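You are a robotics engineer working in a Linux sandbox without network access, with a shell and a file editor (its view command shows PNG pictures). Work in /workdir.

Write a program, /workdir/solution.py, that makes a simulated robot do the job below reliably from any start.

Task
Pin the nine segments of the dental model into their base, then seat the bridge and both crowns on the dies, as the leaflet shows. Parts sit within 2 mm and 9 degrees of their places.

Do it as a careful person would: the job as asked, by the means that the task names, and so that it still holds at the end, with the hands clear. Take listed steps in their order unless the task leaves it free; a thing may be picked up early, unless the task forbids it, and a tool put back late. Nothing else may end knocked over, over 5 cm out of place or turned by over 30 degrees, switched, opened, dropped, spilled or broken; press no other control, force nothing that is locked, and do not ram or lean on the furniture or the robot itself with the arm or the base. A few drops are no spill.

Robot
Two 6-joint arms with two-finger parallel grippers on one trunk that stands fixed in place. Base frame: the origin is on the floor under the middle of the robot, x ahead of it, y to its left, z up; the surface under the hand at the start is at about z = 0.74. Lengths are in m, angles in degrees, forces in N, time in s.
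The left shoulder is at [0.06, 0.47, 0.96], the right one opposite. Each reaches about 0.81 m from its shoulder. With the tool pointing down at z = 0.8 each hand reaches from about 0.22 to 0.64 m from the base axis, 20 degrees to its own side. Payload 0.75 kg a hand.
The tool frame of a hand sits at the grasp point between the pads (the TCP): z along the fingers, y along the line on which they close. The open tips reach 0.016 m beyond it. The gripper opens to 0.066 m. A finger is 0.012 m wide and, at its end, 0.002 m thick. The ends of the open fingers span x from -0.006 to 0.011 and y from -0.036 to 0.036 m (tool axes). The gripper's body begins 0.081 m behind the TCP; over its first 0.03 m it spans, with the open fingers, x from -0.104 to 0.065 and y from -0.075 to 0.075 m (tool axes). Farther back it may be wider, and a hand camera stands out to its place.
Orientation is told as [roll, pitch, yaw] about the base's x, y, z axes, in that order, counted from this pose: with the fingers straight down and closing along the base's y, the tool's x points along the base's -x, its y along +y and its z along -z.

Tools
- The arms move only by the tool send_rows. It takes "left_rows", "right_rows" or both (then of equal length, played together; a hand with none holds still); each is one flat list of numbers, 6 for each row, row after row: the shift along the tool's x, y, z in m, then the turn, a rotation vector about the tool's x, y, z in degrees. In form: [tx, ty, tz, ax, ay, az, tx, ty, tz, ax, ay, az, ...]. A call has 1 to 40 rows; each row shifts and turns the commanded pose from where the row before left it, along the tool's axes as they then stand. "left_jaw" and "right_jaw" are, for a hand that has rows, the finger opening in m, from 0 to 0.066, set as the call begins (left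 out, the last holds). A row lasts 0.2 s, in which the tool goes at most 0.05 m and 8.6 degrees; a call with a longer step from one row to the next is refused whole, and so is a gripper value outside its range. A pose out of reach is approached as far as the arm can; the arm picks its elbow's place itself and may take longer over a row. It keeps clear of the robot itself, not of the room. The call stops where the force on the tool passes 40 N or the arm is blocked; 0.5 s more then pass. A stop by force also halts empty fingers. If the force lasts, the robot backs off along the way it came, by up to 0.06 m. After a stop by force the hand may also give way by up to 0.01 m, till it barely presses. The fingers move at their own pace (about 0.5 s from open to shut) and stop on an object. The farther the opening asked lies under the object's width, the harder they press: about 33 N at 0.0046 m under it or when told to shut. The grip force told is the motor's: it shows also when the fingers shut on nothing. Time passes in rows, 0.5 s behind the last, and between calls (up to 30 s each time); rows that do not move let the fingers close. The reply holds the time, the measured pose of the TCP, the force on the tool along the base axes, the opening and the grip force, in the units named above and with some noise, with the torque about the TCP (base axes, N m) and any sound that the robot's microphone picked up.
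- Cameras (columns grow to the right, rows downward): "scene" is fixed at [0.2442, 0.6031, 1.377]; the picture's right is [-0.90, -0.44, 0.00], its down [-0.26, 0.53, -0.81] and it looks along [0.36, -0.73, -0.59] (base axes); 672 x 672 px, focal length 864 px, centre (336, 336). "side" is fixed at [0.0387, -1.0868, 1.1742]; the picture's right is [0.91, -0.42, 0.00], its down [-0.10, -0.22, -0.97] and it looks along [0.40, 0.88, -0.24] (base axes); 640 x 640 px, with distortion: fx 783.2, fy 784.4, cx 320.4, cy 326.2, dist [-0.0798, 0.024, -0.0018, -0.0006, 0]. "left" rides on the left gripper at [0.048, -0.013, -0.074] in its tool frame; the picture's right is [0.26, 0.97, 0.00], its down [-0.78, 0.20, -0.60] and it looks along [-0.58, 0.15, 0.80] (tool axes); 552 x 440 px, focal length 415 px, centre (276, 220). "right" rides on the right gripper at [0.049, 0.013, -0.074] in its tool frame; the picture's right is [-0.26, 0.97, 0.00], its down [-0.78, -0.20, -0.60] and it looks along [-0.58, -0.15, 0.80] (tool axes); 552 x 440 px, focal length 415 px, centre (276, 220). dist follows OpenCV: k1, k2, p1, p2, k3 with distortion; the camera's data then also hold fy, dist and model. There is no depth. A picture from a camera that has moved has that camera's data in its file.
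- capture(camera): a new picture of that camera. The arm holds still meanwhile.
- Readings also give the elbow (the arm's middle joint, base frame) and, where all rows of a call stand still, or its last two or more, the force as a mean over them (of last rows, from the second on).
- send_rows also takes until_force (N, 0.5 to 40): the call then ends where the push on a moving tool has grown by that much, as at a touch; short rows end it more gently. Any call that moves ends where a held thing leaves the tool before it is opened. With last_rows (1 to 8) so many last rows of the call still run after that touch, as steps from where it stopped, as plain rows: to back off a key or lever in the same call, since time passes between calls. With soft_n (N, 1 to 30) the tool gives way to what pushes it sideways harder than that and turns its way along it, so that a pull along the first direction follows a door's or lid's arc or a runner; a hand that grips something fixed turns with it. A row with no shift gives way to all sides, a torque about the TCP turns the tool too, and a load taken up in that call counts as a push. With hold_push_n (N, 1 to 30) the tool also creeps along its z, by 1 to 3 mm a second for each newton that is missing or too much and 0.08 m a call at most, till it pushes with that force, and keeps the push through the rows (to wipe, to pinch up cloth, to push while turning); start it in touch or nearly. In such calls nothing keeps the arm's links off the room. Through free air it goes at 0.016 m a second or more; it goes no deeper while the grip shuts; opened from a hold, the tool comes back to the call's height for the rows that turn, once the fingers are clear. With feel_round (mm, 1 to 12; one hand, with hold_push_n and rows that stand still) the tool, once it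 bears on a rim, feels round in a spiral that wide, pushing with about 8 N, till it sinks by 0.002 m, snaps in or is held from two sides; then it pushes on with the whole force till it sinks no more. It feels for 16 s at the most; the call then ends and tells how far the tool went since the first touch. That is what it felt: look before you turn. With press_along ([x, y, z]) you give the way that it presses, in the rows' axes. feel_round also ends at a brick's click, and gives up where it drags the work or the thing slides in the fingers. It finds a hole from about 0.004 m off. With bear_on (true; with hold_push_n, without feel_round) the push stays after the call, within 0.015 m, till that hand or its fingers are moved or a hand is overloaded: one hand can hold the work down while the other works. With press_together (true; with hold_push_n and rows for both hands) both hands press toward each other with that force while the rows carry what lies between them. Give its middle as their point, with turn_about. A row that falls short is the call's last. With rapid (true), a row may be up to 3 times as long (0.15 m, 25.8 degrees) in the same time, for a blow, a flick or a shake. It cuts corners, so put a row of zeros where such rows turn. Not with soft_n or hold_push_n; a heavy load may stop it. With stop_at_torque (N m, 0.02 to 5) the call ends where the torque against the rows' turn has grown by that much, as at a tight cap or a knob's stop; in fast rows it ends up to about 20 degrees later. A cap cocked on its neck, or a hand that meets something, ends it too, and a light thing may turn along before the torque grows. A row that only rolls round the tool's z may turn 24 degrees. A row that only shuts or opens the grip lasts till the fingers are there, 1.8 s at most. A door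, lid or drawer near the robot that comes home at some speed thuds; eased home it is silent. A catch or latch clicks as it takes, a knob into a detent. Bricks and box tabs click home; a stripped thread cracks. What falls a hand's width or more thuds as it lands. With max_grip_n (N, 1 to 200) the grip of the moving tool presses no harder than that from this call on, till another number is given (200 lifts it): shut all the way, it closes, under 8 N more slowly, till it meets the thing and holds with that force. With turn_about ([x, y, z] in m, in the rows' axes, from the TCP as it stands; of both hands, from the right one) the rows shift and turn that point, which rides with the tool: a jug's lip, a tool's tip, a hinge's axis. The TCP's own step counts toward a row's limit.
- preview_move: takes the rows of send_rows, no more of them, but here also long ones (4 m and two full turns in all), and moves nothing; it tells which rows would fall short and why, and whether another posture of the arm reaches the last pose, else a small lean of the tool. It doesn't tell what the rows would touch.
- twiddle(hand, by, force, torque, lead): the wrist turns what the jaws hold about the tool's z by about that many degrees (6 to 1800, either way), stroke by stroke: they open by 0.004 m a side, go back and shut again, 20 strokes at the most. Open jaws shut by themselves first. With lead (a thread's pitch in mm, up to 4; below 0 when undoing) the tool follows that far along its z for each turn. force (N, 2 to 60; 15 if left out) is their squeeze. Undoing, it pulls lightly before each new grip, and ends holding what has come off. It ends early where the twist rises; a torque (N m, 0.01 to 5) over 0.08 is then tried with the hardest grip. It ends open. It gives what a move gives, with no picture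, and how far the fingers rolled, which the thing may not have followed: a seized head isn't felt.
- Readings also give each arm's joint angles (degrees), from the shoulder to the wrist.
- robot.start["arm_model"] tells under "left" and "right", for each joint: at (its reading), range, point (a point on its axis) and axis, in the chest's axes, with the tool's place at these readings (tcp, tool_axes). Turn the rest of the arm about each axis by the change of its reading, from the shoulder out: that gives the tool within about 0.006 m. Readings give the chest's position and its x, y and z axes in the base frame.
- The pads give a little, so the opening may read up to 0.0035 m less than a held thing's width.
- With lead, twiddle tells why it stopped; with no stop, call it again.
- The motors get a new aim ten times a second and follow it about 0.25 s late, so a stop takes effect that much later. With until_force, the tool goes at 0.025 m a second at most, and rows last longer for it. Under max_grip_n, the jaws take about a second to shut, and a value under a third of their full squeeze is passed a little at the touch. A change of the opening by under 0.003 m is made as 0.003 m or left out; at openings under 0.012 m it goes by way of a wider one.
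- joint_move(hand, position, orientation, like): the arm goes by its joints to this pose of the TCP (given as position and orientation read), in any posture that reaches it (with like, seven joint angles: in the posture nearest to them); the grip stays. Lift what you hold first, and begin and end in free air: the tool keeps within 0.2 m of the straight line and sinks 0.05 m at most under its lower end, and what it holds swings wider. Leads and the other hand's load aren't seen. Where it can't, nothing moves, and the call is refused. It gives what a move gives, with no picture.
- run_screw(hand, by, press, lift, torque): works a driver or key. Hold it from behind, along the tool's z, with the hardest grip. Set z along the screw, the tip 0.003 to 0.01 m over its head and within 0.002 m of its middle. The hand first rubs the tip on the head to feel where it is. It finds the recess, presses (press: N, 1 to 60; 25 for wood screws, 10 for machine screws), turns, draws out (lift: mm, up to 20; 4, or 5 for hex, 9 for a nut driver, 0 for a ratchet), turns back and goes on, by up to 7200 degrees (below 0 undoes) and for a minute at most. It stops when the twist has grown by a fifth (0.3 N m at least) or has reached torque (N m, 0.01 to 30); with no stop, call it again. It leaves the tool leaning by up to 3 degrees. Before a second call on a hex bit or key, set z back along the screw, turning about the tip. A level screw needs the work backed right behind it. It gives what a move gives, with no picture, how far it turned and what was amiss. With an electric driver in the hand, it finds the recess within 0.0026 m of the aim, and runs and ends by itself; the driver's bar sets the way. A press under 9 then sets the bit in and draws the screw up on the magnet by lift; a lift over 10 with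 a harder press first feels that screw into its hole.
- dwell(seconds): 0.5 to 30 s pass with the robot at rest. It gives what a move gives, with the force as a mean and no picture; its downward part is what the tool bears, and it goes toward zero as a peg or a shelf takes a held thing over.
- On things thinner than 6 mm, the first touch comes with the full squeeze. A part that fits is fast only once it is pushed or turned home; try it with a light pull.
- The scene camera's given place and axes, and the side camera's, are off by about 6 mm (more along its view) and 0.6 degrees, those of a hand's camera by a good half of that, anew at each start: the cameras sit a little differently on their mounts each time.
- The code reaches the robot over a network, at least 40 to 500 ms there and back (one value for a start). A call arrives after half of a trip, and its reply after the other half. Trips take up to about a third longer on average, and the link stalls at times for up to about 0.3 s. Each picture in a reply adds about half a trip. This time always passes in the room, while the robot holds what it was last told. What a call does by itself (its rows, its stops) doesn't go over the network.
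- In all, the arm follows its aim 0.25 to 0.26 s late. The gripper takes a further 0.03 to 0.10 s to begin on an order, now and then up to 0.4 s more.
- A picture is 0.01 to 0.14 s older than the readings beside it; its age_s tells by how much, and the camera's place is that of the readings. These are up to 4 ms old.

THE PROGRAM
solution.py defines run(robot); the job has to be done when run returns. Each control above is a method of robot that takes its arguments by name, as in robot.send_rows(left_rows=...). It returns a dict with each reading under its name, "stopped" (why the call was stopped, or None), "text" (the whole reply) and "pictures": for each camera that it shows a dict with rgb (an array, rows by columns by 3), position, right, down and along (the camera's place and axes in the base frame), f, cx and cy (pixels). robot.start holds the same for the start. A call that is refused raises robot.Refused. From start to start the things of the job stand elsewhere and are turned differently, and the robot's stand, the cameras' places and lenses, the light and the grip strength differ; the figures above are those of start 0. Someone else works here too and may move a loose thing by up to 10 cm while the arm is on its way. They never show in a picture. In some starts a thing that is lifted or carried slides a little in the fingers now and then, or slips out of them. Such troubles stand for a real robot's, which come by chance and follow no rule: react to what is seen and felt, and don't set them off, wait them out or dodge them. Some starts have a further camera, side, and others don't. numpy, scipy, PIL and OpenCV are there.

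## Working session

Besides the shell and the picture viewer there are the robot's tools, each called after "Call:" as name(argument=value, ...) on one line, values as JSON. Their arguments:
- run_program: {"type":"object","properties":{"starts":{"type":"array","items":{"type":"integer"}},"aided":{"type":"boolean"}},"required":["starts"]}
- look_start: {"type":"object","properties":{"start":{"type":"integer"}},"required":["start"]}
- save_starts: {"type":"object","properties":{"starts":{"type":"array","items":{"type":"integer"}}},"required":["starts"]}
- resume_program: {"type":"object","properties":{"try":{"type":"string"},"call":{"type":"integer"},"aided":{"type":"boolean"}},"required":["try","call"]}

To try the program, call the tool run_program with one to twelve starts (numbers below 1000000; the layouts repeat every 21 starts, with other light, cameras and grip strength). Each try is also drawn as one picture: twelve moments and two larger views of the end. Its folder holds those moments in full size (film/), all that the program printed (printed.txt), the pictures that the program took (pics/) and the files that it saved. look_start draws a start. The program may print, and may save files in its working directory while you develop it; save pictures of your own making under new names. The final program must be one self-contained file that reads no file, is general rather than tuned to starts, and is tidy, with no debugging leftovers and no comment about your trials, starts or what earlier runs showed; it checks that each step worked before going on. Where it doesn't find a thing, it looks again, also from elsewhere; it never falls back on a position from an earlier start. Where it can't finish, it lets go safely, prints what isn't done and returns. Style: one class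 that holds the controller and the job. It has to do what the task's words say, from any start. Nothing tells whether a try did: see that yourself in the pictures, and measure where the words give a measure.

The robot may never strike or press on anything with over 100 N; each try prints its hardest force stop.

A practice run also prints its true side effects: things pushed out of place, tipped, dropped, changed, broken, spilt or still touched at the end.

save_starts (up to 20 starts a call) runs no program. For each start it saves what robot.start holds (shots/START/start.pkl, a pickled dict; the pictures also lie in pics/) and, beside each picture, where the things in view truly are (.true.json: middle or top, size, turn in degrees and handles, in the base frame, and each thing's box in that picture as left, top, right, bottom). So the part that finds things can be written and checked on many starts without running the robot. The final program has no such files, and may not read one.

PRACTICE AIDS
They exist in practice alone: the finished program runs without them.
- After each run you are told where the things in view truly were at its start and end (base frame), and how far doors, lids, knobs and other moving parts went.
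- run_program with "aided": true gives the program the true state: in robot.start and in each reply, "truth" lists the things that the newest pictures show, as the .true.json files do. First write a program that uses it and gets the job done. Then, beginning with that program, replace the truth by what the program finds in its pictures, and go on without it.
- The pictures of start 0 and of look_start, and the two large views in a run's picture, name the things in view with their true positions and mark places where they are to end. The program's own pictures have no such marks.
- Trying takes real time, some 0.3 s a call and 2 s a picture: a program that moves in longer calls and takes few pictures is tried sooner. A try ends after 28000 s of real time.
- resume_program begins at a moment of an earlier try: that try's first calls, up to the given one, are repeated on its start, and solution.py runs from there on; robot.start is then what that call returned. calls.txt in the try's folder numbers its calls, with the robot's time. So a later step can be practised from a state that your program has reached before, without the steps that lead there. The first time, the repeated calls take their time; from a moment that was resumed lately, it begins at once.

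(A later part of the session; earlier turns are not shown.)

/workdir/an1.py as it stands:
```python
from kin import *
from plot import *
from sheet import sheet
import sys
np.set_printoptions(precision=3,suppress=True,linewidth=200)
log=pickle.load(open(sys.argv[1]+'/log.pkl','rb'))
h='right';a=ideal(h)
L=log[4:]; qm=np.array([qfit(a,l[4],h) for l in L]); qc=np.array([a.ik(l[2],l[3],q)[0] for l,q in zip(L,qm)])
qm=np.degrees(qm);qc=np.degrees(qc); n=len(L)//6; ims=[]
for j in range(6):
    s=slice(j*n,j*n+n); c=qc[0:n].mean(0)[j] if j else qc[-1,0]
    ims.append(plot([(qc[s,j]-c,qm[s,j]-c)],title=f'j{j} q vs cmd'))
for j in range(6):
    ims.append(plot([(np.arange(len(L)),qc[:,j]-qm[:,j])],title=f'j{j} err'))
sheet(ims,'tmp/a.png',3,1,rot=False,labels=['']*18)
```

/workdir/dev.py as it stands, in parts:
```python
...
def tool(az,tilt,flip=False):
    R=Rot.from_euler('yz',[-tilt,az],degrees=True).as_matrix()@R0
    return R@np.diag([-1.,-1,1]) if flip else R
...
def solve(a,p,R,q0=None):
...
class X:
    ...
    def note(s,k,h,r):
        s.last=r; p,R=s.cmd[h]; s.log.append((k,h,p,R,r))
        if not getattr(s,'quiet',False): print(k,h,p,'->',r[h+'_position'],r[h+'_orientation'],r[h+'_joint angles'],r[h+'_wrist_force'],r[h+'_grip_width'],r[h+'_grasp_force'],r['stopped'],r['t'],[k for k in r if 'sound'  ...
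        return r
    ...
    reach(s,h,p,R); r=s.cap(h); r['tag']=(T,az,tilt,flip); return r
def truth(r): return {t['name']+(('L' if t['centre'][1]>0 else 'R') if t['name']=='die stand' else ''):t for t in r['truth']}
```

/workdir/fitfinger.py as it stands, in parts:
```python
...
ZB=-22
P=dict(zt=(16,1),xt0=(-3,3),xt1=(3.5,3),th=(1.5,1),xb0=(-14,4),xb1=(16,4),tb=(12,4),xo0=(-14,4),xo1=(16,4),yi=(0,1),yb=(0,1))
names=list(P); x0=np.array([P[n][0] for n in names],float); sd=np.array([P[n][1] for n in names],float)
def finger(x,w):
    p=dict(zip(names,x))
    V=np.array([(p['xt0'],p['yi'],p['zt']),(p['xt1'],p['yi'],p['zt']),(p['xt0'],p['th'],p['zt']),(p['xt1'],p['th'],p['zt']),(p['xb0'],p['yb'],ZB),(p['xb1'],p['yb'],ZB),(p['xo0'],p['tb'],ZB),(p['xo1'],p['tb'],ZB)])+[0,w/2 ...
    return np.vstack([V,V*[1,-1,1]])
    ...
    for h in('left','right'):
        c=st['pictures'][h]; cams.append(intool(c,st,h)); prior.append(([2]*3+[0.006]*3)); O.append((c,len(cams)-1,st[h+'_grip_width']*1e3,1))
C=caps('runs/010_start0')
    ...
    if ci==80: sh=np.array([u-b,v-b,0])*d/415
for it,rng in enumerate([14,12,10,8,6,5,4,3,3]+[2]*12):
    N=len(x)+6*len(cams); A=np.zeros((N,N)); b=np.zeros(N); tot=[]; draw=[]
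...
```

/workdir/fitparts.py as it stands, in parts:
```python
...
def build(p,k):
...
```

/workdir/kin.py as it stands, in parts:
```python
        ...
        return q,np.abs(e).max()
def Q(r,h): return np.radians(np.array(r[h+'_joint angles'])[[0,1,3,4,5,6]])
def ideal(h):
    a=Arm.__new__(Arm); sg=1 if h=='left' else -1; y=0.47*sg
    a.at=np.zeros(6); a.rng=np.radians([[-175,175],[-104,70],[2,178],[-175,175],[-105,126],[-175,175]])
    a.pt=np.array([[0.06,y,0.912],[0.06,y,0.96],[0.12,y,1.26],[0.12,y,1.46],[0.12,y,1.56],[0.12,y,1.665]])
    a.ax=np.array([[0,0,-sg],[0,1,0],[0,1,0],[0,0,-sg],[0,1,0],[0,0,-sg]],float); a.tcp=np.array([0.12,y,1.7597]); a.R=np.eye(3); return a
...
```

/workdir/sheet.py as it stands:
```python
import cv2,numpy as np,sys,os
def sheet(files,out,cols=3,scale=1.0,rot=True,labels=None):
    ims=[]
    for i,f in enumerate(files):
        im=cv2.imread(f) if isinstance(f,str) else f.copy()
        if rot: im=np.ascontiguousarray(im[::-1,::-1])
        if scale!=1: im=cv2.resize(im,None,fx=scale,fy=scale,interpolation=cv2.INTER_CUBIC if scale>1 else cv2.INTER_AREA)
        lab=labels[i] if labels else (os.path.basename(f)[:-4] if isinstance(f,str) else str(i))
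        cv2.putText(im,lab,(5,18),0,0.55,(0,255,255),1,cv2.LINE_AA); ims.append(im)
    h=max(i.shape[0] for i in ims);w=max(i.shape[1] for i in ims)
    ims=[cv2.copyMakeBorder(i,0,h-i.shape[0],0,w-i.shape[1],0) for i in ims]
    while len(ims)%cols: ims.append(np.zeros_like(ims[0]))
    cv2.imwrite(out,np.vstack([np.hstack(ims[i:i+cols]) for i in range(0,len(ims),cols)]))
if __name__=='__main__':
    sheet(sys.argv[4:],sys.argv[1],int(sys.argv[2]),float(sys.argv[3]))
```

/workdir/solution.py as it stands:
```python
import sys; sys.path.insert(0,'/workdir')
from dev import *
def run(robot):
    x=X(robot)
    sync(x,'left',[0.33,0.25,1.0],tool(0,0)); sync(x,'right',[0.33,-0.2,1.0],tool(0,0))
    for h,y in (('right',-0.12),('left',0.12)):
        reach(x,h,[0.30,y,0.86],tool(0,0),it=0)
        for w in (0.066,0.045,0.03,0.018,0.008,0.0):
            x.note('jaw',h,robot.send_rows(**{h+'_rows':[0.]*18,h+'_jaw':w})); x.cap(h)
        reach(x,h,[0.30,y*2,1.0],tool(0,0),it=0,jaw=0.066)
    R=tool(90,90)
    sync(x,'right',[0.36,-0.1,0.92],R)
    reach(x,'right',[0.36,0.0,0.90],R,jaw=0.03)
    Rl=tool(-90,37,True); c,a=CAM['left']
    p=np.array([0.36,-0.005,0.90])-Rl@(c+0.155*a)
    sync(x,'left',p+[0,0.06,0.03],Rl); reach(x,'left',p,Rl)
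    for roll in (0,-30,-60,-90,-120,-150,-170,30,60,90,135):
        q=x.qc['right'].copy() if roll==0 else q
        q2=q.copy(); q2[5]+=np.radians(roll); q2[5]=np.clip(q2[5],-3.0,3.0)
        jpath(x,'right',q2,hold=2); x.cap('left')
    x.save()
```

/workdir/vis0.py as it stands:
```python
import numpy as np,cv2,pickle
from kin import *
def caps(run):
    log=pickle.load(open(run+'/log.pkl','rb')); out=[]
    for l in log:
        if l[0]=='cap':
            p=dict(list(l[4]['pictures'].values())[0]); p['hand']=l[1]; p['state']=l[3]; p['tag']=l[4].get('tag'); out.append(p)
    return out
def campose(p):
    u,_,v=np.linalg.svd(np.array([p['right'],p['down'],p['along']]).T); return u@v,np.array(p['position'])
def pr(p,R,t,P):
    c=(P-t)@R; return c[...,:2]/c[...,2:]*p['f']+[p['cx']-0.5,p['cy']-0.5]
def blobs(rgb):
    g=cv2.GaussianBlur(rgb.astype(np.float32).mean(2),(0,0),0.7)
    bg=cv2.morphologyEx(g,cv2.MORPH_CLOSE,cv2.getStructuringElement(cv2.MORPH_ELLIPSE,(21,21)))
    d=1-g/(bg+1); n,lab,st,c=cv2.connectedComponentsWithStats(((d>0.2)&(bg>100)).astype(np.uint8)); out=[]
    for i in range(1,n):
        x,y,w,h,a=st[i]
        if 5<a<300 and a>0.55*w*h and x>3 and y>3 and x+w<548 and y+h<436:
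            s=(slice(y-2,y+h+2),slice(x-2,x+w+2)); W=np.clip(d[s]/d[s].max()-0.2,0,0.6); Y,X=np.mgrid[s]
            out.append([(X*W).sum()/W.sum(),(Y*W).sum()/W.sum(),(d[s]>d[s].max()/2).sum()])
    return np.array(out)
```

```bash
cd /workdir
cat runs/006_start0/solution.py; cat runs/007_start0/solution.py; python an1.py runs/006_start0
```

```text
import sys; sys.path.insert(0,'/workdir')
from dev import *
def run(robot):
    x=X(robot); h='right'
    r=x.jm('left',[0.35,0.3,0.98],tool(0,0))
    r=x.jm(h,[0.55,-0.05,0.87],tool(0,42))
    x.quiet=True; out={}
    def series(name,rows,n=24,alt=True,**kw):
        L=[]
        for i in range(n):
            sg=(-1)**i if alt else 1
            L.append(robot.send_rows(right_rows=[float(sg*v) for v in rows],**kw))
        out[name]=L
        P=np.array([l['right_position'] for l in L])*1e3; q=np.degrees([qfit(ideal(h),l,h) for l in L])
        print(name,'dt %.2f'%((L[-1]['t']-L[0]['t'])/(n-1)),'sd2',(P[2:]-P[:-2]).std(0).round(2)/1.41,'sd1',(P[1:]-P[:-1]).std(0).round(2)/1.41,'q',((q[2:]-q[:-2]).std(0)/1.41).round(2))
    z=[0]*6
    series('zero',z)
    series('1um',[1e-6,0,0,0,0,0])
    series('20um',[2e-5,0,0,0,0,0])
    series('0.1mm',[1e-4,0,0,0,0,0])
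    series('0.3mm',[3e-4,0,0,0,0,0])
    series('1mm',[1e-3,0,0,0,0,0])
    series('3mm',[3e-3,0,0,0,0,0])
    series('10mm',[1e-2,0,0,0,0,0])
    series('1mm+zeros',[1e-3,0,0,0,0,0]+z*5)
    series('10x0.1mm',[1e-4,0,0,0,0,0]*10)
    series('20x0.02mm',[2e-5,0,0,0,0,0]*20)
    series('1mm until',[1e-3,0,0,0,0,0],until_force=20)
    series('1mm soft',[1e-3,0,0,0,0,0],soft_n=20)
    series('1mm rapid',[1e-3,0,0,0,0,0],rapid=True)
    series('roll',[0,0,0,0,0,0.3])
    pickle.dump(out,open('out.pkl','wb'))
import sys; sys.path.insert(0,'/workdir')
from dev import *
def run(robot):
    x=X(robot); h='right'
    r=x.jm('left',[0.35,0.3,0.98],tool(0,0))
    r=x.jm(h,[0.55,-0.05,0.87],tool(0,42))
    x.go(h,x.cmd[h][0],hold=3); x.note('dw',h,robot.dwell(seconds=3))
    x.cmd[h]=(np.array(r[h+'_position']),rpy(r[h+'_orientation']))
    a=x.A[h]; q0=solve(a,*x.cmd[h],Q(r,h)); x.quiet=True
    seq=np.r_[np.arange(1,7),np.arange(5,-7,-1),np.arange(-5,7),np.arange(5,-1,-1)]
    for j,stp in enumerate([0.2,0.3,0.3,0.3,0.3,0.3]):
        for k in seq:
            q=q0.copy(); q[j]+=np.radians(k*stp)
            x.go(h,*a.fk(q),check=False,soft_n=30)
            if abs(k)==6:
                for _ in range(2): x.note('dw',h,robot.dwell(seconds=2))
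    print(x.log[-1][4]['text'])
    x.save()Traceback (most recent call last):
  File "/workdir/an1.py", line 6, in <module>
    log=pickle.load(open(sys.argv[1]+'/log.pkl','rb'))
                    ~~~~^^^^^^^^^^^^^^^^^^^^^^^^^^^^^
FileNotFoundError: [Errno 2] No such file or directory: 'runs/006_start0/log.pkl'
```

View /workdir/tmp/a.png

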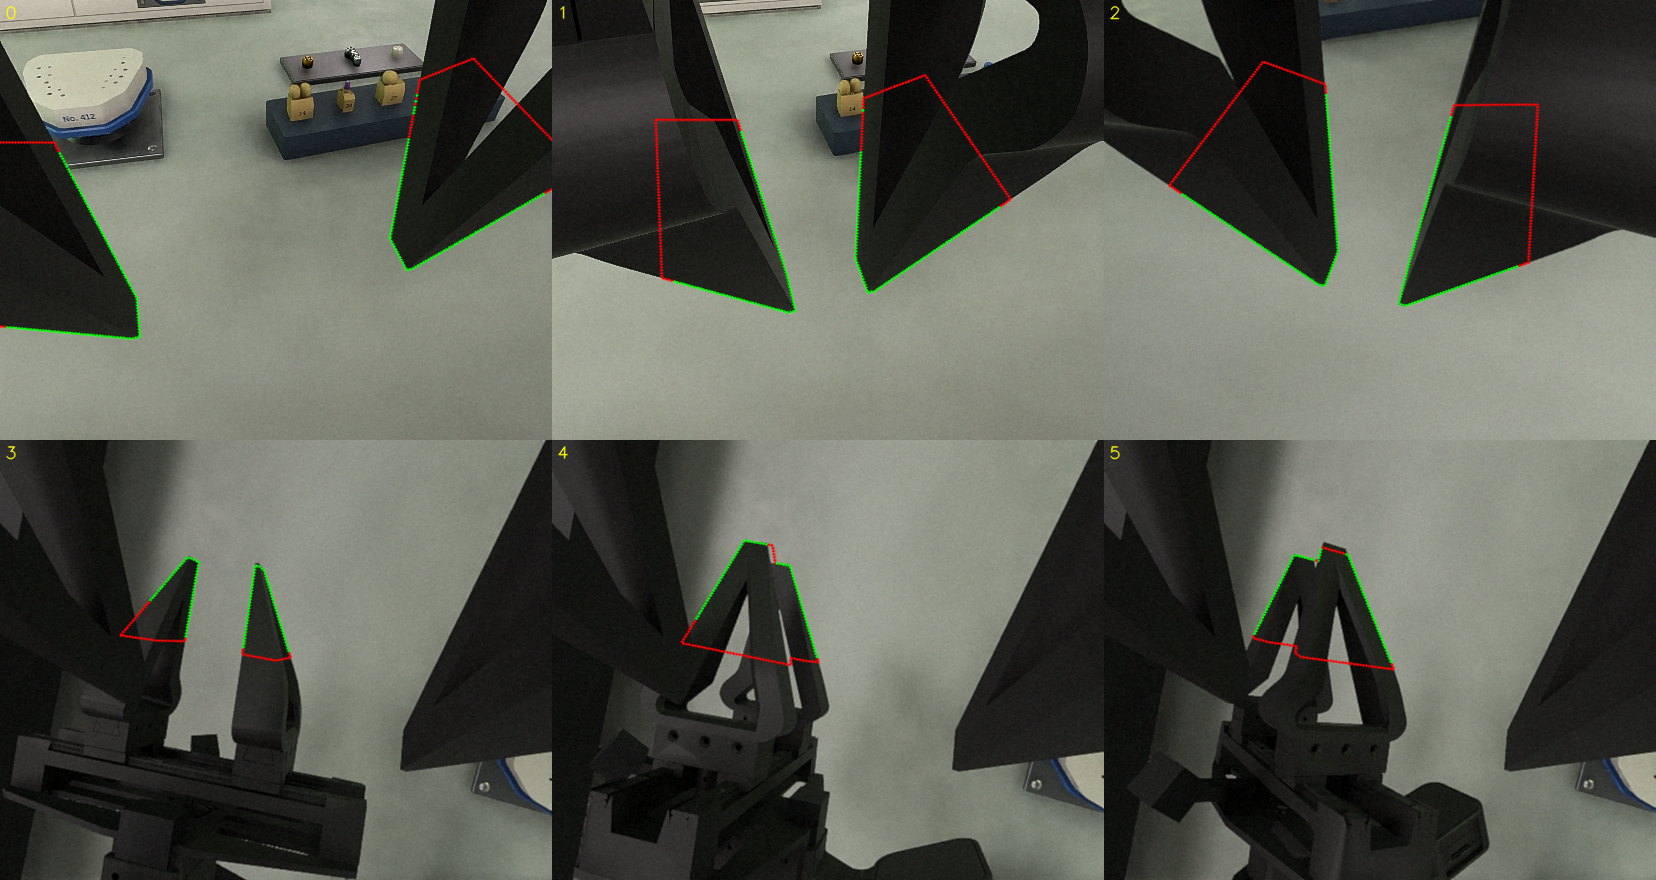

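```bash
cd /workdir; python - <<'E'
s=open('fitfinger.py').read()
s=s.replace("P=dict(zt=(16,1),xt0=(-3,3),xt1=(3.5,3),th=(1.5,1),xb0=(-14,4),xb1=(16,4),tb=(12,4),xo0=(-14,4),xo1=(16,4),yi=(0,1),yb=(0,1))","P=dict(zt=(17,1),dz=(-1,1),xt0=(-1,3),xt1=(7.5,3),th=(1.7,1),xb0=(-15,4),xb1=(16,4),tb=(19,4),yi=(0,1),yb=(3.8,1))")
s=s.replace("p['xo0']","p['xb0']").replace("p['xo1']","p['xb1']").replace("(p['xt1'],p['yi'],p['zt'])","(p['xt1'],p['yi'],p['zt']+p['dz'])").replace("(p['xt1'],p['th'],p['zt'])","(p['xt1'],p['th'],p['zt']+p['dz'])")
s=s.replace("[14,12,10,8,6,5,4,3,3]+[2]*12","[14,12,10,8,8,8,8,8,6,6,6,5,4,3,3]+[2]*8").replace("30.6,8)","30.6,30)")
open('fitfinger.py','w').write(s)
E
python fitfinger.py | tail -6; cp tmp/a.png tmp/b.png; python an1.py runs/007_start0; cat runs/006_start0/printed.txt | tail -16
```

```text
21 0.094 [ 16.48   0.15  -1.24   8.71   1.57 -15.18  16.26  19.04   0.01   3.85]
22 0.094 [ 16.48   0.15  -1.24   8.71   1.57 -15.18  16.25  19.05   0.01   3.85]
{'zt': np.float64(16.48), 'dz': np.float64(0.15), 'xt0': np.float64(-1.24), 'xt1': np.float64(8.71), 'th': np.float64(1.57), 'xb0': np.float64(-15.18), 'xb1': np.float64(16.25), 'tb': np.float64(19.05), 'yi': np.float64(0.01), 'yb': np.float64(3.85)}
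[ 0.48 -0.52  0.61] [3.05 1.7  2.8 ] [-0.01  0.1  -0.03] [0.13 0.13 0.2 ]
[-0.21  0.32 -0.31] [2.73 1.93 2.73] [ 0.02 -0.1   0.06] [0.13 0.12 0.19]
[0.12, 0.16, 0.11, 0.13, 0.1, 0.18, 0.13, 0.16, 0.09, 0.06, 0.09, 0.06, 0.06, 0.1]
jm right [ 0.55 -0.05  0.87] -> [0.546, -0.0569, 0.8552] [-1.8, -40.3, 0.8] [49.5, 49.5, 0.0, 60.4, -41.1, 50.3, 70.7] [-5.9, -6.1, 0.9] 0.066 0.0 None 3.5 []
zero dt 0.79 sd2 [0.0426 0.0496 0.0567] sd1 [0.0355 0.0355 0.0426] q [0.01 0.02 0.04 0.04 0.05 0.02]
1um dt 0.79 sd2 [0.0355 0.0284 0.0709] sd1 [0.0284 0.0213 0.0638] q [0.02 0.04 0.06 0.05 0.06 0.01]
20um dt 0.79 sd2 [0.0426 0.0426 0.0567] sd1 [0.0284 0.0284 0.0426] q [0.   0.   0.01 0.01 0.01 0.  ]
0.1mm dt 0.79 sd2 [0.0709 0.1773 0.0496] sd1 [0.0567 0.1277 0.0426] q [0.   0.   0.01 0.01 0.05 0.  ]
0.3mm dt 0.79 sd2 [0.0709 0.1418 0.078 ] sd1 [0.0496 0.0922 0.0496] q [0.   0.   0.01 0.01 0.04 0.01]
1mm dt 0.79 sd2 [0.0638 0.1064 0.0709] sd1 [0.0567 0.1135 0.0496] q [0.   0.   0.01 0.01 0.03 0.01]
3mm dt 0.78 sd2 [0.1348 0.234  0.4326] sd1 [0.1489 0.3617 0.2766] q [0.01 0.   0.07 0.03 0.08 0.06]
10mm dt 0.78 sd2 [0.3617 0.5035 0.9787] sd1 [1.     1.7801 4.6099] q [0.02 0.02 0.18 0.08 0.09 0.1 ]
1mm+zeros dt 1.79 sd2 [0.1489 0.078  0.2766] sd1 [0.1064 0.078  0.227 ] q [0.02 0.02 0.08 0.05 0.05 0.05]
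10x0.1mm dt 2.60 sd2 [0.0851 0.2128 0.1206] sd1 [0.0922 0.227  0.1348] q [0.   0.   0.02 0.02 0.07 0.03]
20x0.02mm dt 4.58 sd2 [0.0426 0.0284 0.1135] sd1 [0.0355 0.0213 0.078 ] q [0.   0.   0.01 0.01 0.02 0.01]
1mm until dt 0.80 sd2 [0.0851 0.0993 0.078 ] sd1 [0.0851 0.1064 0.0638] q [0.   0.   0.01 0.01 0.04 0.02]
1mm soft dt 0.79 sd2 [0.0355 0.0426 0.0284] sd1 [0.0355 0.0355 0.0355] q [0.   0.   0.   0.   0.01 0.  ]
1mm rapid dt 0.79 sd2 [0.078  0.1702 0.0567] sd1 [0.0709 0.1206 0.0496] q [0.01 0.04 0.07 0.01 0.07 0.03]
roll dt 0.78 sd2 [0.0284 0.0496 0.0567] sd1 [0.0213 0.0355 0.0426] q [0.01 0.03 0.05 0.02 0.05 0.02]
```

View /workdir/tmp/a.png

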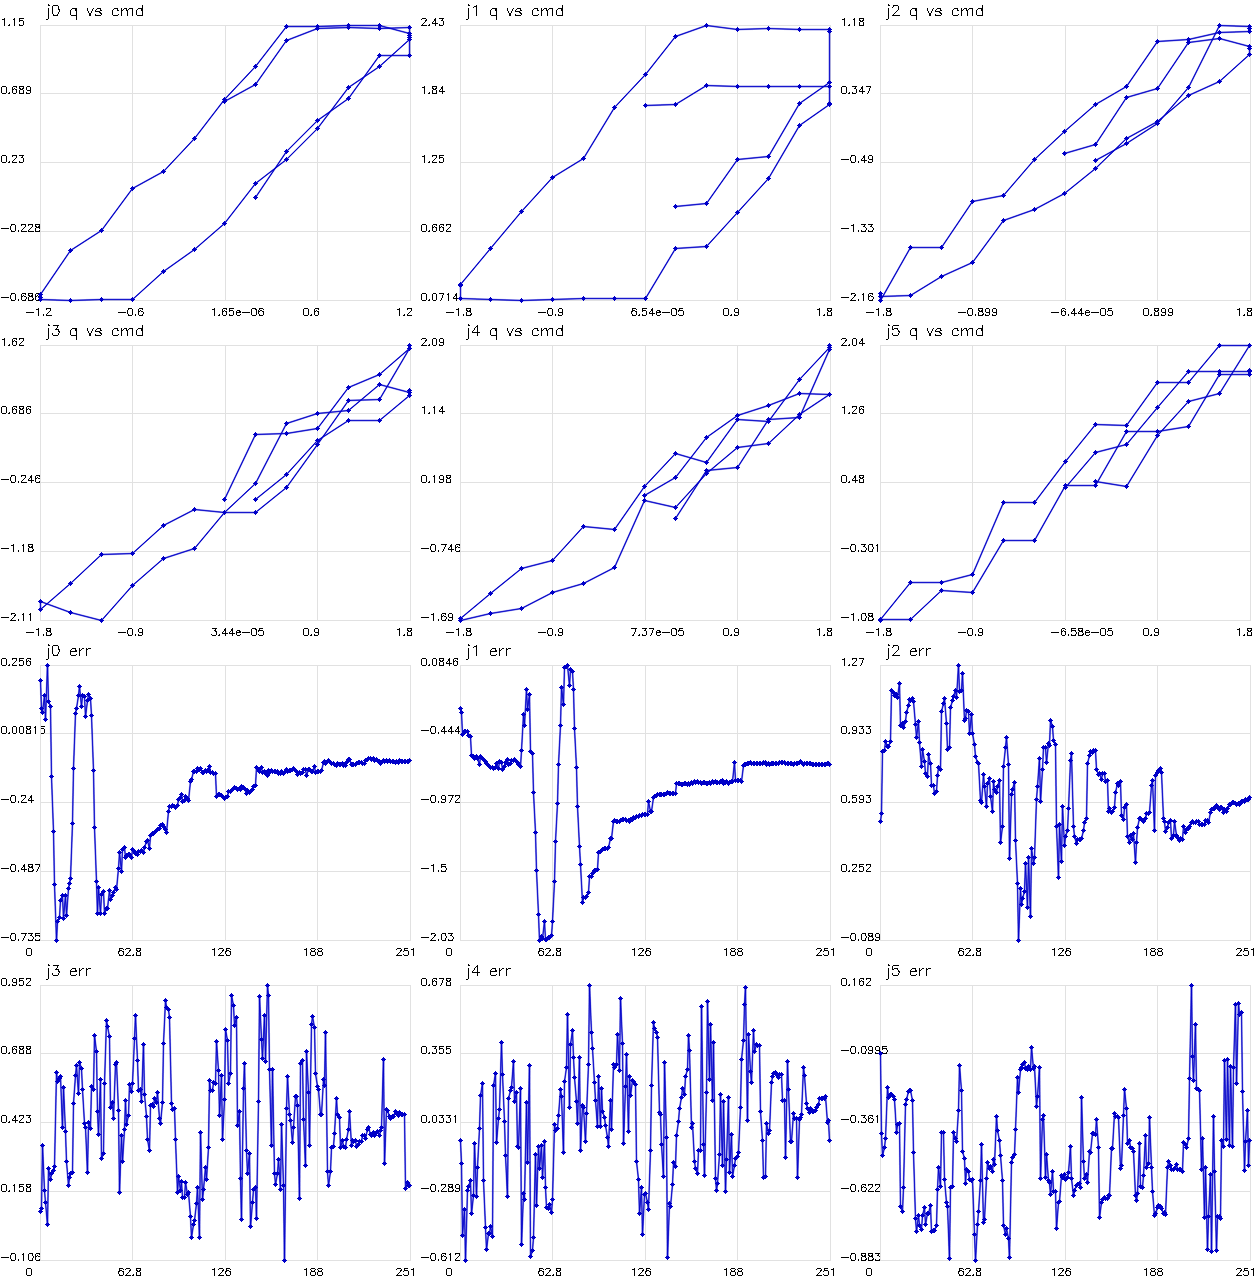

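```bash
cd /workdir; cat > core.py <<'E'
"""dev core: mm, 4x4 poses"""
import numpy as np, cv2, pickle, time
from scipy.spatial.transform import Rotation as Rot
np.set_printoptions(precision=2,suppress=True,linewidth=200)
DOWN=np.diag([-1.,1,-1]); UP=np.array([0,0,1.])
def pose(R=np.eye(3),t=(0,0,0)):
    T=np.eye(4); T[:3,:3]=R; T[:3,3]=t; return T
def shift(*t): return pose(t=np.ravel(t))
def inv(T): return pose(T[:3,:3].T,-T[:3,:3].T@T[:3,3])
def put(T,P): return np.asarray(P)@T[:3,:3].T+T[:3,3]
def rotm(v): return cv2.Rodrigues(np.asarray(v,float))[0]
def rotv(R): return Rot.from_matrix(R).as_rotvec()
def turn(deg): return pose(rotm([0,0,np.radians(deg)]))
def step(v): return pose(rotm(v[3:]),v[:3])
def gap(A,B):
    D=inv(A)@B; return np.r_[D[:3,3],rotv(D[:3,:3])]
def aim(az,tilt): return Rot.from_euler('yz',[-tilt,az],degrees=True).as_matrix()@DOWN
def show(T): return np.r_[T[:3,3],Rot.from_matrix(T[:3,:3]).as_euler('xyz',degrees=True)]
# ---------------- arm
SIDE={'left':1,'right':-1}
LIMITS=np.radians([[-175,175],[-104,70],[2,178],[-175,175],[-105,126],[-175,175]])
def fk(h,q,jac=False):
    s=SIDE[h]; off=[(60,470*s,960),(0,0,0),(60,0,300),(0,0,0),(0,0,300),(0,0,0)]; R=np.eye(3); p=np.zeros(3); A=[];P=[]
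    for i,ax in enumerate([(0,0,-s),(0,1,0),(0,1,0),(0,0,-s),(0,1,0),(0,0,-s)]):
        p=p+R@off[i]; A.append(R@ax); P.append(p); R=R@rotm(np.array(ax)*q[i])
    T=pose(R,p+199.7*R[:,2])
    if not jac: return T
    return T,np.vstack([np.cross(A,T[:3,3]-P).T,np.array(A).T]),P[2]
def ik(h,T,near=None):
    s=SIDE[h]; w=T[:3,3]-199.7*T[:3,2]-[60,470*s,960]; d=np.linalg.norm(w); a=np.hypot(60,300); lean=np.arctan2(60,300)
    if not 100<d<a+299.5: return None
    q=np.zeros(6); q[0]=-s*np.arctan2(w[1],w[0]); bend=np.arccos((d*d-a*a-300**2)/(600*a)); q[2]=bend+lean
    q[1]=np.arctan2(np.hypot(w[0],w[1]),w[2])-np.arctan2(300*np.sin(bend),a+300*np.cos(bend))-lean
    M=(rotm([0,0,-s*q[0]])@rotm([0,q[1]+q[2],0])).T@T[:3,:3]
    q[3]=-s*np.arctan2(M[1,2],M[0,2]); q[4]=np.arccos(np.clip(M[2,2],-1,1)); q[5]=-s*np.arctan2(M[2,1],-M[2,0])
    return q if ((q>LIMITS[:,0]+.02)&(q<LIMITS[:,1]-.02)).all() else None
def read_pose(r,h): return pose(Rot.from_euler('xyz',r[h+'_orientation'],degrees=True).as_matrix()@DOWN,np.array(r[h+'_position'])*1e3)
def read_joints(r,h):
    q0=np.radians(np.delete(r[h+'_joint angles'],2)); T=read_pose(r,h); B,J,e=fk(h,q0,True); w=0.1/np.radians(0.1)
    Je=np.zeros((3,6)); Je[:,:2]=np.cross(J[3:,:2].T,e-[60,470*SIDE[h],960]).T
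    return q0+np.linalg.lstsq(np.vstack([J[:3],J[3:]*w,np.eye(6)*w,Je]),np.r_[T[:3,3]-B[:3,3],rotv(T[:3,:3]@B[:3,:3].T)*w,np.zeros(6),np.array(r[h+'_elbow'])*1e3-e],rcond=None)[0]
# ---------------- vision
FEAT={'tan':(0.5,0.5,-1),'red':(1,-1,0),'blue':(-0.5,-0.5,1),'green':(-0.5,1,-0.5),'purple':(0.5,-1,0.5),'black':(-1/3,-1/3,-1/3)}
def campose(p):
    u,_,v=np.linalg.svd(np.array([p['right'],p['down'],p['along']]).T); return pose(u@v,np.array(p['position'])*1e3)
class Pic:
    def __init__(s,p): s.rgb=p['rgb']; s.img=p['rgb'].astype(np.float32); s.f=p['f']; s.c=np.array([p['cx'],p['cy']])-0.5; s.given=campose(p); s.size=np.array(s.img.shape[1::-1])
    def px(s,X): return X[...,:2]/np.maximum(X[...,2:],1)*s.f+s.c
def fingers(w):
    V=np.array([(x,y,z) for xs,ys,z in (((-1.25,8.7),(0,1.6),16.55),((-15.2,16.25),(3.85,19.05),-22)) for x in xs for y in ys])+[0,w/2,0]
    return [(V,'black'),(V*[1,-1,1],'black')]
def hull(uv):
    i=cv2.convexHull(uv.astype(np.float32),returnPoints=False)[:,0]; a=uv[i]; e=np.roll(a,-1,0)-a; L=np.linalg.norm(e,axis=1)+1e-9
    return i,a,np.c_[e[:,1],-e[:,0]]/L[:,None],L
def inside(h,P): return -(P@h[2].T-(h[1]*h[2]).sum(1)).max(1)
def outline(pic,T,pieces,hide=(),gap=2.0):
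    V=[put(T,v) for v,_ in pieces]; H=[hull(pic.px(v)) for v in V]; B=[hull(pic.px(v)) for v in hide]; out=[]
    for k,(i,a,n,L) in enumerate(H):
        if V[k][:,2].min()<15: continue
        s=np.arange(gap/2,L.sum(),gap); c=np.r_[0,np.cumsum(L)]; e=np.clip(np.searchsorted(c,s)-1,0,len(L)-1); t=((s-c[e])/L[e])[:,None]
        A,C=V[k][i[e]],V[k][np.roll(i,-1)[e]]; t=t/C[:,2:]/(t/C[:,2:]+(1-t)/A[:,2:]); X=A*(1-t)+C*t; P=pic.px(X); N=n[e]
        ok=(P>5).all(1)&(P<pic.size-6).all(1)
        for j,h in enumerate(H):
            if j!=k and pieces[k][1] in('tan','black'): ok&=(inside(h,P+N*0.3)<0)&(inside(h,P+N*2)<0)
        for h in B: ok&=inside(h,P)<-3
        out.append((X[ok],P[ok],N[ok],np.tile(np.float32(FEAT[pieces[k][1]]),(ok.sum(),1))))
    return [np.concatenate(x) for x in zip(*out)]
def search(img,P,N,W,rng):
    s=np.arange(-rng-2,rng+2.01,0.5); G=(P[:,None]+N[:,None]*s[:,None]).astype(np.float32)
    c=cv2.remap(img,G[...,0],G[...,1],cv2.INTER_LINEAR,borderMode=cv2.BORDER_REPLICATE); f=(c*W[:,None]).sum(2)
    g=(f[:,:-4]+f[:,1:-3]-f[:,3:-1]-f[:,4:])/2; k=np.clip(np.argmax(g*np.exp(-0.5*(s[2:-2]/(rng+1))**2),1),2,g.shape[1]-3); r=np.arange(len(P))
    a,b,d=g[r,k-1],g[r,k],g[r,k+1]; return s[k+2]+0.5*np.clip(0.5*(a-d)/np.minimum(a-2*b+d,-1e-6),-1,1),b
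def track(pic,T,pieces,sd,hide=(),ranges=(8,6,4,3,2,2,2),least=14,keep=None,prior=None):
    """T object->camera; sd prior sd (6, object frame)"""
    T0=T if prior is None else prior; pw=1/np.asarray(sd,float)**2
    for rng in ranges:
        X,P,N,W=outline(pic,T,pieces,hide); O=put(inv(T),X)
        if keep is not None: m=keep(O); X,P,N,W,O=X[m],P[m],N[m],W[m],O[m]
        o,g=search(pic.img,P,N,W,rng); w=(g>least)/(1+(o/(0.3*rng+0.1))**2)**2
        Jc=pic.f/X[:,2:]*np.c_[N,-(N*X[:,:2]).sum(1)/X[:,2]]@T[:3,:3]; J=np.c_[Jc,np.cross(O,Jc)]
        A=J.T@(J*w[:,None])+np.diag(pw); T=T@step(np.linalg.solve(A,J.T@(w*o)+pw*gap(T,T0)))
    good=(g>least)&(np.abs(o)<1); pic.marks=getattr(pic,'marks',[])+[(P,good)]
    return T,good.mean(),np.median(np.abs(o[good])) if good.any() else 9
def slide(pic,T,pieces,score,reach,near=None):
    M=np.zeros(pic.img.shape[:2],np.float32); V=[put(T,v) for v,_ in pieces]
    for v in V:
        if v[:,2].min()>15: cv2.fillConvexPoly(M,cv2.convexHull(pic.px(v).astype(np.int32)),1)
    M-=cv2.blur(M,(21,21))
    if near is not None: M*=near
    r=cv2.matchTemplate(cv2.copyMakeBorder(score.astype(np.float32),*[reach]*4,cv2.BORDER_REPLICATE),M,cv2.TM_CCORR); _,v,_,uv=cv2.minMaxLoc(r)
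    return np.array(uv)-reach,v
def draw(pic,name,k=2):
    im=cv2.resize(pic.rgb[...,::-1],None,fx=k,fy=k,interpolation=cv2.INTER_CUBIC)
    for P,g in getattr(pic,'marks',[]):
        for (u,v),ok in zip(P,g): cv2.circle(im,(int(((u+.5)*k-.5)*8),int(((v+.5)*k-.5)*8)),5,(0,255,0) if ok else (0,0,255),-1,cv2.LINE_AA,3)
    cv2.imwrite(name,im)
# ---------------- control
class Ctl:
    def __init__(s,robot):
        s.r=robot; s.last=robot.start; s.log=[]; s.qc={}; s.fr={}; s.cam={}; s.n=0; s.verbose=False
        for h in SIDE:
            s.fr[h]=[np.radians(np.c_[[0,-1,0,0,0,0],[.4,1,.35,.2,.2,.2]]),np.array([np.diag(np.radians([.5,.3*b])**2) for b in(.4,1,.35,.2,.2,.2)])]
    def q(s,h): return read_joints(s.last,h)
    def T(s,h): return fk(h,s.q(h))
    def w(s,h): return s.last[h+'_grip_width']*1e3
    def jm(s,h,T):
        q=ik(h,T); o=Rot.from_matrix(T[:3,:3]@DOWN.T).as_euler('xyz',degrees=True)
        s.last=s.r.joint_move(hand=h,position=(T[:3,3]/1e3).tolist(),orientation=o.tolist(),like=np.insert(np.degrees(q),2,0).tolist()); s.qc[h]=q
        s.log.append(('jm',h,q,s.last))
    def send(s,h,path,jaw=None,hold=0,pace=30,**kw):
        rows=[]; q0=s.qc[h]; before=s.q(h); qa=q0
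        for q1 in path:
            n=1
            while True:
                P=[fk(h,q0+(q1-q0)*i/n) for i in range(n+1)]; R=np.array([gap(a,b) for a,b in zip(P,P[1:])])
                m=max(np.linalg.norm(R[:,:3],axis=1).max()/pace,np.degrees(np.linalg.norm(R[:,3:],axis=1)).max()/(8*pace/30))
                if m<=1: break
                n=max(n+1,int(np.ceil(n*m)))
            rows+=list(np.c_[R[:,:3]/1e3,np.degrees(R[:,3:])]); q0=q1
        rows+=[np.zeros(6)]*hold
        if jaw is not None: kw[h+'_jaw']=jaw/1e3
        for i in range(0,len(rows),40):
            s.last=s.r.send_rows(**{h+'_rows':np.ravel(rows[i:i+40]).tolist()},**kw)
            if s.last['stopped']: print('STOPPED',s.last['stopped'])
        s.qc[h]=q0; s.log.append(('send',h,q0,s.last,len(rows),kw))
        ex=[(k,v) for k,v in s.last.items() if 'sound' in k or 'reach' in k or 'hear' in k]
        if ex: print('  !!',ex)
        return before
    def learn(s,h,before,way):
        q=s.q(h); x,P=s.fr[h]; far=np.abs(q-before)[:5].max()
        for j in range(6):
            P[j,0,0]+=(0.03*far)**2+np.radians(0.02)**2; e=s.qc[h][j]-q[j]; d=q[j]-before[j]
            if way[j]*d>np.radians(0.08) or way[j]*(e-x[j,0])>x[j,1]:
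                H=np.array([1,way[j]]); K=P[j]@H/(H@P[j]@H+np.radians((.06,.1,.13,.15,.15,.13)[j])**2); x[j]+=K*(e-H@x[j]); P[j]-=np.outer(K,H@P[j])
    def go(s,h,T,via=(),hold=1,**kw):
        Q=[ik(h,V) for V in (*via,T)]
        if any(q is None for q in Q): raise RuntimeError('unreachable %s'%show(T))
        x=s.fr[h][0]; q0=s.q(h); path=[]
        for q in Q:
            way=np.sign(q-q0)*(np.abs(q-q0)>np.radians([.015,.015,.02,.04,.04,.08])); path.append(q+x[:,0]+way*x[:,1]); q0=q
        s.learn(h,s.send(h,path,hold=hold,**kw),way)
        e=s.T(h)[:3,3]-T[:3,3]
        if s.verbose: print('   go err',put(s.T(h),[3,0,15])-put(T,[3,0,15]),np.degrees(s.q(h)-q),'F',s.last[h+'_wrist_force'],'w',s.w(h),s.last[h+'_grasp_force'])
    def settle(s,h,T,tol=0.4,n=4,at=(3,0,15),**kw):
        for i in range(n):
            s.go(h,T,**kw); kw.pop('via',None)
            if np.linalg.norm(put(s.T(h),at)-put(T,at))<tol: break
    def jaw(s,h,w,n=3,**kw):
        s.last=s.r.send_rows(**{h+'_rows':[0.]*6*n,h+'_jaw':w/1e3},**kw); s.log.append(('jaw',h,s.qc[h],s.last))
    def cap(s,h,tag=None):
        r=s.r.capture(camera=h); p=Pic(r['pictures'][h]); p.truth=r.get('truth'); p.hand=h
        if h in SIDE:
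            p.tool=s.T(h); p.w=s.w(h)
            if h in s.cam: p.T=p.tool@s.cam[h]
        s.log.append(('cap',h,tag,s.last,r,s.cam.get(h))); return p
    def calibrate(s,h,p=None):
        p=p or s.cap(h); C=inv(inv(p.tool)@p.given); F=fingers(p.w); near=np.zeros(p.img.shape[:2],np.float32)
        for v,_ in F: cv2.circle(near,tuple(p.px(put(C,v[:4].mean(0))).astype(int)),70,1,-1)
        d,_=slide(p,C,F,p.img.max(2)<62,35,near); C1=shift(d[0]*100/p.f,d[1]*100/p.f,0)@C
        C,g,m=track(p,C1,F,[3,3,3,.003,.003,.003],ranges=(14,10,8,6,4,3,2,2),least=30,keep=lambda O:O[:,2]>-20,prior=C)
        s.cam[h]=inv(C); print('calib',h,show(inv(p.tool)@p.given),show(s.cam[h]),g,m)
    def save(s): pickle.dump(s.log,open('log.pkl','wb'))
def truth(L): return {t['name']+(('L' if t['centre'][1]>0 else 'R') if t['name']=='die stand' else ''):t for t in L}
E
cat > model0.py <<'E'
import sys,pickle,numpy as np
_a=sys.argv; sys.argv=['x']
import fitparts as fp
sys.argv=_a
PP=pickle.load(open('/workdir/tmp/parts.pkl','rb'))[0]
def on_stand(k): return list(zip(*fp.build(PP,k)))
def slot(k): return np.array([PP[k+'.x'],PP[k+'.y'],0])
def part(k): return [(v-slot(k),c) for v,c in on_stand(k)]
GROUP=fp.GROUP
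E
cat > solution.py <<'E'
import sys; sys.path.insert(0,'/workdir')
from core import *
from model0 import *
def find(c,h,S,names,first,tag):
    p=c.cap(h,tag); M=sum([on_stand(k) for k in names],[]); T=inv(p.T)@S; hide=[put(inv(c.cam[h]),v) for v,_ in fingers(p.w)]
    if first:
        d,_=slide(p,T,M,p.img@np.float32(FEAT['tan'])>35,70); T=pose(rotm([-d[1]/p.f,d[0]/p.f,0]))@T
    T,g,m=track(p,T,M,[6,6,6,.07,.07,.07],hide,ranges=(14,12,10,8,6,4,3,2,2,2) if first else (8,6,4,3,2,2,2)); draw(p,f'd_{tag}.png')
    print(tag,show(p.T@T),round(g,2),round(m,2)); return p.T@T
def run(robot):
    c=Ctl(robot); c.verbose=True; h='right'; tr=truth(robot.start['truth'])
    c.jm('left',pose(aim(0,0),[300,200,900])); c.jm(h,pose(aim(0,0),[300,-150,900]))
    for k in SIDE: c.jaw(k,30); c.calibrate(k)
    t=tr['die standR']; S=shift(*np.array(t['centre'][:2])*1e3,762)@turn(t['yaw']); k='blue'
    R=aim(205,33); G=pose(R,slot(k)+[0,0,15.8]-R@[8.0,0,16.5])
    c.go(h,shift(0,0,45)@S@G,via=[shift(0,0,110)@S@G],jaw=22); S=find(c,h,S,GROUP[h],True,'a')
    c.settle(h,shift(0,0,12)@S@G,tol=1); S=find(c,h,S,GROUP[h],False,'b')
    c.settle(h,S@G); S=find(c,h,S,GROUP[h],False,'c'); print('grip err',gap(S@G,c.T(h)))
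    c.settle(h,S@G,n=2); S=find(c,h,S,GROUP[h],False,'d'); print('grip err',gap(S@G,c.T(h)))
    c.jaw(h,0,n=6,max_grip_n=12); print(c.last['text']); S=find(c,h,S,GROUP[h],False,'e')
    H=inv(c.T(h))@S@shift(slot(k)); T0=c.T(h)
    def held(tag):
        p=c.cap(h,tag); hide=[put(inv(c.cam[h]),v) for v,_ in fingers(p.w)]
        T,g,m=track(p,inv(c.cam[h])@H,[x for x in part(k) if x[1]=='tan'],[2,2,2,.1,.1,.1],hide); draw(p,f'd_{tag}.png'); e=gap(H,c.cam[h]@T); print(tag,'slip',e[:3],np.degrees(e[3:]),g,m)
    held('f')
    for z in (2,4,8,14,25): c.go(h,shift(0,0,z)@T0,pace=3); held(f'g{z}')
    pickle.dump((c.cam,c.qc,c.fr,S,H),open('state.pkl','wb'))
    c.save()
E
python - <<'E'
import sys; sys.path.insert(0,'/workdir')
from core import *
import kin
for h in SIDE:
    q=np.array([.7,.5,1.2,-.6,.9,1.1]); T=fk(h,q); print(ik(h,T)-q,T[:3,3]-kin.ideal(h).fk(q)[0]*1e3)
E
```

```text
[ 0.  0. -0.  0.  0. -0.] [ 0. -0.  0.]
[ 0.  0. -0.  0.  0. -0.] [0. 0. 0.]
```

Call:
run_program(starts=[0], aided=true)

```text
start 0: the program ran to its end; ended at 34 s after 34 calls; force stops 0; side effects: dm blue is still touched; picture: runs/011_start0/film.png
truly, at the start (base frame, m): front teeth segment middle [0.59, 0.203, 0.768], turned -57.0 degrees; canine segment middle [0.613, 0.162, 0.768], turned -57.0 degrees; premolar segment middle [0.5, -0.177, 0.768], turned -85.0 degrees; blue die middle [0.51, -0.286, 0.767], turned -85.0 degrees; green die middle [0.632, 0.133, 0.767], turned -57.0 degrees; purple die middle [0.503, -0.212, 0.767], turned -85.0 degrees; bare ridge segment middle [0.513, -0.319, 0.763], turned -85.0 degrees; red die middle [0.561, 0.242, 0.767], turned -57.0 degrees; back molar segment middle [0.507, -0.248, 0.767], turned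 -85.0 degrees; gold crown middle [0.598, -0.21, 0.75], turned -87.0 degrees; white crown middle [0.603, -0.3, 0.75], turned -87.0 degrees; silver bridge middle [0.601, -0.255, 0.75], turned 3.0 degrees; die stand middle [0.507, -0.248, 0.751], turned -85.0 degrees; die stand middle [0.596, 0.187, 0.751], turned -57.0 degrees; mixing tile middle [0.6, -0.255, 0.743], turned -87.0 degrees
truly, at the end (base frame, m): front teeth segment middle [0.59, 0.203, 0.768], turned -57.0 degrees; canine segment middle [0.613, 0.162, 0.768], turned -57.0 degrees; premolar segment middle [0.5, -0.176, 0.768], turned -85.0 degrees; blue die middle [0.51, -0.284, 0.791], turned -88.0 degrees; green die middle [0.632, 0.133, 0.767], turned -57.0 degrees; purple die middle [0.503, -0.212, 0.767], turned -85.0 degrees; bare ridge segment middle [0.513, -0.319, 0.763], turned -85.0 degrees; red die middle [0.561, 0.242, 0.767], turned -57.0 degrees; back molar segment middle [0.506, -0.248, 0.767], turned -85.0 degrees; gold crown middle [0.598, -0.21, 0.75], turned -87.0 degrees; white crown middle [0.603, -0.3, 0.75], turned -87.0 degrees; silver bridge middle [0.601, -0.255, 0.75], turned 3.0 degrees; die stand middle [0.507, -0.248, 0.751], turned -85.0 degrees; mixing tile middle [0.6, -0.255, 0.743], turned -87.0 degrees; die stand middle [0.596, 0.187, 0.751], turned -57.0 degrees; leaflet middle [0.827, 0.007, 0.873], turned -89.0 degrees
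 0.23] F [6.9, 0.4, -2.4] w 22.1 0.0
   go err [-0.34  0.32  0.24] [ 0.08  0.08 -0.22 -0.16  0.28 -0.04] F [-6.0, 0.0, 1.3] w 22.1 0.0
c [ 518.03 -245.56  778.55   -0.14    6.49  -87.84] 0.88 0.15
grip err [-1.14  0.49  0.78 -0.   -0.   -0.  ]
   go err [-0.78 -0.48 -0.31] [-0.03 -0.1   0.26 -0.03 -0.09 -0.24] F [-6.3, -1.5, 1.4] w 22.1 0.0
   go err [-0.53 -0.52 -0.73] [-0.08  0.13 -0.02  0.03  0.15  0.06] F [-6.2, -1.3, 1.6] w 22.1 0.1
d [ 517.78 -245.63  778.93   -0.15    6.59  -87.91] 0.87 0.16
grip err [ 0.87  0.4   0.62 -0.   -0.    0.  ]
t: 25.0
left_position: [0.2972, 0.202, 0.892]
left_orientation: [1.0, 0.9, 0.1]
left_wrist_force: [0.6, -0.9, -0.8]
left_mean force: [0.93, -1.48, -0.74]
left_moment: [-0.01, 0.0, 0.05]
left_grip_width: 0.0299
left_grasp_force: 0.0
left_joint angles: [48.5, 9.0, 0.0, 112.2, 0.1, 60.2, 48.5]
left_elbow: [0.13, 0.391, 1.2471]
right_position: [0.5218, -0.2909, 0.8079]
right_orientation: [-3.1, -39.3, 118.8]
right_wrist_force: [-6.5, -1.4, 2.1]
right_mean force: [-4.66, -0.93, 1.43]
right_moment: [0.01, -0.06, -0.03]
right_grip_width: 0.0051
right_grasp_force: 14.2
right_joint angles: [7.0, 47.5, 0.0, 74.0, 38.8, 75.7, -126.5]
right_elbow: [0.319, -0.4379, 1.1191]
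right joints allow a turn about the tool's z of: [300.0, -40.0]
chest position: [0.0001, 0.0, 0.96]
chest axes: [[1.0, 0.0, 0.0], [0.0, 1.0, 0.0], [0.0, 0.0, 1.0]]
e [ 516.96 -245.02  781.6    -0.23    8.7   -87.46] 0.85 0.19
f slip [ 0.15 -0.03 -0.32] [ 0.31 -4.67  0.86] 0.9230769230769231 0.12356487661600113
   go err [0.43 0.05 0.6 ] [-0.01  0.05 -0.21 -0.    0.19 -0.02] F [2.5, 0.5, -2.5] w 5.1000000000000005 14.3
g2 slip [ 0.06 -0.25 -0.47] [-0.25 -4.53  0.45] 0.9230769230769231 0.1168428473174572
   go err [ 1.   -0.02  1.5 ] [-0.02 -0.15 -0.08  0.   -0.03 -0.15] F [8.0, 0.5, -2.3] w 5.1000000000000005 14.0
g4 slip [ 0.19 -0.22 -0.35] [-0.37 -4.47  0.34] 0.9010989010989011 0.08710327744483948
   go err [-1.23 -0.61 -0.39] [-0.08 -0.1   0.36  0.1  -0.04  0.14] F [2.3, 0.1, -4.2] w 5.1000000000000005 14.2
g8 slip [-0.07  0.87 -0.39] [ 3.11 -3.83 -2.57] 0.8695652173913043 0.1831226646900177
   go err [ 0.16 -0.97 -0.05] [-0.08 -0.02  0.01 -0.11  0.01 -0.16] F [1.0, -1.2, -2.8] w 5.3 14.2
g14 slip [-0.06  0.97 -0.38] [ 3.25 -3.97 -2.67] 0.8085106382978723 0.16820239275693893
   go err [-0.38 -0.23 -0.44] [-0.05  0.05  0.05  0.07  0.05 -0.08] F [0.3, 0.0, -3.5] w 5.3 14.2
g25 slip [ 0.07  0.8  -0.08] [ 1.31 -2.   -0.48] 0.5869565217391305 0.11418252438306808
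```

```bash
cd /workdir; R=runs/011_start0; head -22 $R/printed.txt | cut -c1-200; cat > crop.py <<'E'
import sys,cv2
from sheet import sheet
import os
out,cols,sc,x0,y0,x1,y1=sys.argv[1:8]; F=sys.argv[8:]; ims=[]
for f in F:
    im=cv2.imread(f)[::-1,::-1]; k=im.shape[1]/552; ims.append(cv2.resize(im[int(int(y0)*k):int(int(y1)*k),int(int(x0)*k):int(int(x1)*k)],None,fx=float(sc)/k,fy=float(sc)/k,interpolation=cv2.INTER_CUBIC if float(sc)>=k else cv2.INTER_AREA))
sheet(ims,out,int(cols),1,rot=False,labels=[os.path.basename(f)[:-4] for f in F])
E
python crop.py tmp/a.png 3 1.5 100 140 460 440 $R/d_a.png $R/d_d.png $R/d_e.png $R/d_g8.png $R/d_g14.png $R/d_g25.png
```

```text
calib left [ 48.51 -13.   -74.51 -36.67  -0.06  75.25] [ 50.01 -15.76 -71.18 -36.81   0.16  75.17] 0.9972222222222222 0.10421688109636307
calib right [ 47.99  13.68 -73.68 -36.59  -0.05 104.95] [ 50.22  12.5  -74.7  -36.54  -0.12 105.18] 0.9478260869565217 0.11838192492723465
   go err [-2.57 -1.82 -5.5 ] [-0.09  0.44  0.37 -0.19 -0.07  0.16] F [1.1, 0.7, 2.1] w 22.1 0.0
a [ 514.05 -241.87  777.82   -0.32    6.67  -87.56] 0.93 0.16
   go err [-1.88 -4.23 -1.97] [-0.4  -0.18  0.76 -0.18 -0.2  -0.06] F [-0.9, 1.3, 1.9] w 22.1 0.0
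   go err [-2.69  4.07 -0.05] [ 0.55  0.05 -0.07 -0.11  0.28 -0.14] F [-6.6, -1.8, 0.9] w 22.1 0.1
   go err [0.06 2.31 2.09] [ 0.28 -0.15 -0.19 -0.04  0.12 -0.03] F [4.3, 1.0, -2.2] w 22.1 0.1
   go err [-0.36  1.54 -1.52] [ 0.13  0.26 -0.09  0.19 -0.03 -0.12] F [-3.9, 1.1, 1.7] w 22.1 0.0
b [ 517.41 -244.82  778.52    0.01    6.65  -87.94] 0.92 0.17
   go err [ 0.56  0.52 -0.5 ] [ 0.08  0.24 -0.4  -0.13  0.19 -0.12] F [-5.6, -1.1, 3.0] w 22.1 0.1
   go err [1.65 0.57 0.61] [ 0.08  0.15 -0.5  -0.12  0.12  0.38] F [5.9, 0.9, -3.0] w 22.1 0.1
   go err [1.74 0.26 1.74] [-0.02 -0.28  0.12  0.17 -0.39  0.23] F [6.9, 0.4, -2.4] w 22.1 0.0
   go err [-0.34  0.32  0.24] [ 0.08  0.08 -0.22 -0.16  0.28 -0.04] F [-6.0, 0.0, 1.3] w 22.1 0.0
c [ 518.03 -245.56  778.55   -0.14    6.49  -87.84] 0.88 0.15
grip err [-1.14  0.49  0.78 -0.   -0.   -0.  ]
   go err [-0.78 -0.48 -0.31] [-0.03 -0.1   0.26 -0.03 -0.09 -0.24] F [-6.3, -1.5, 1.4] w 22.1 0.0
   go err [-0.53 -0.52 -0.73] [-0.08  0.13 -0.02  0.03  0.15  0.06] F [-6.2, -1.3, 1.6] w 22.1 0.1
d [ 517.78 -245.63  778.93   -0.15    6.59  -87.91] 0.87 0.16
grip err [ 0.87  0.4   0.62 -0.   -0.    0.  ]
t: 25.0
left_position: [0.2972, 0.202, 0.892]
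left_orientation: [1.0, 0.9, 0.1]
```

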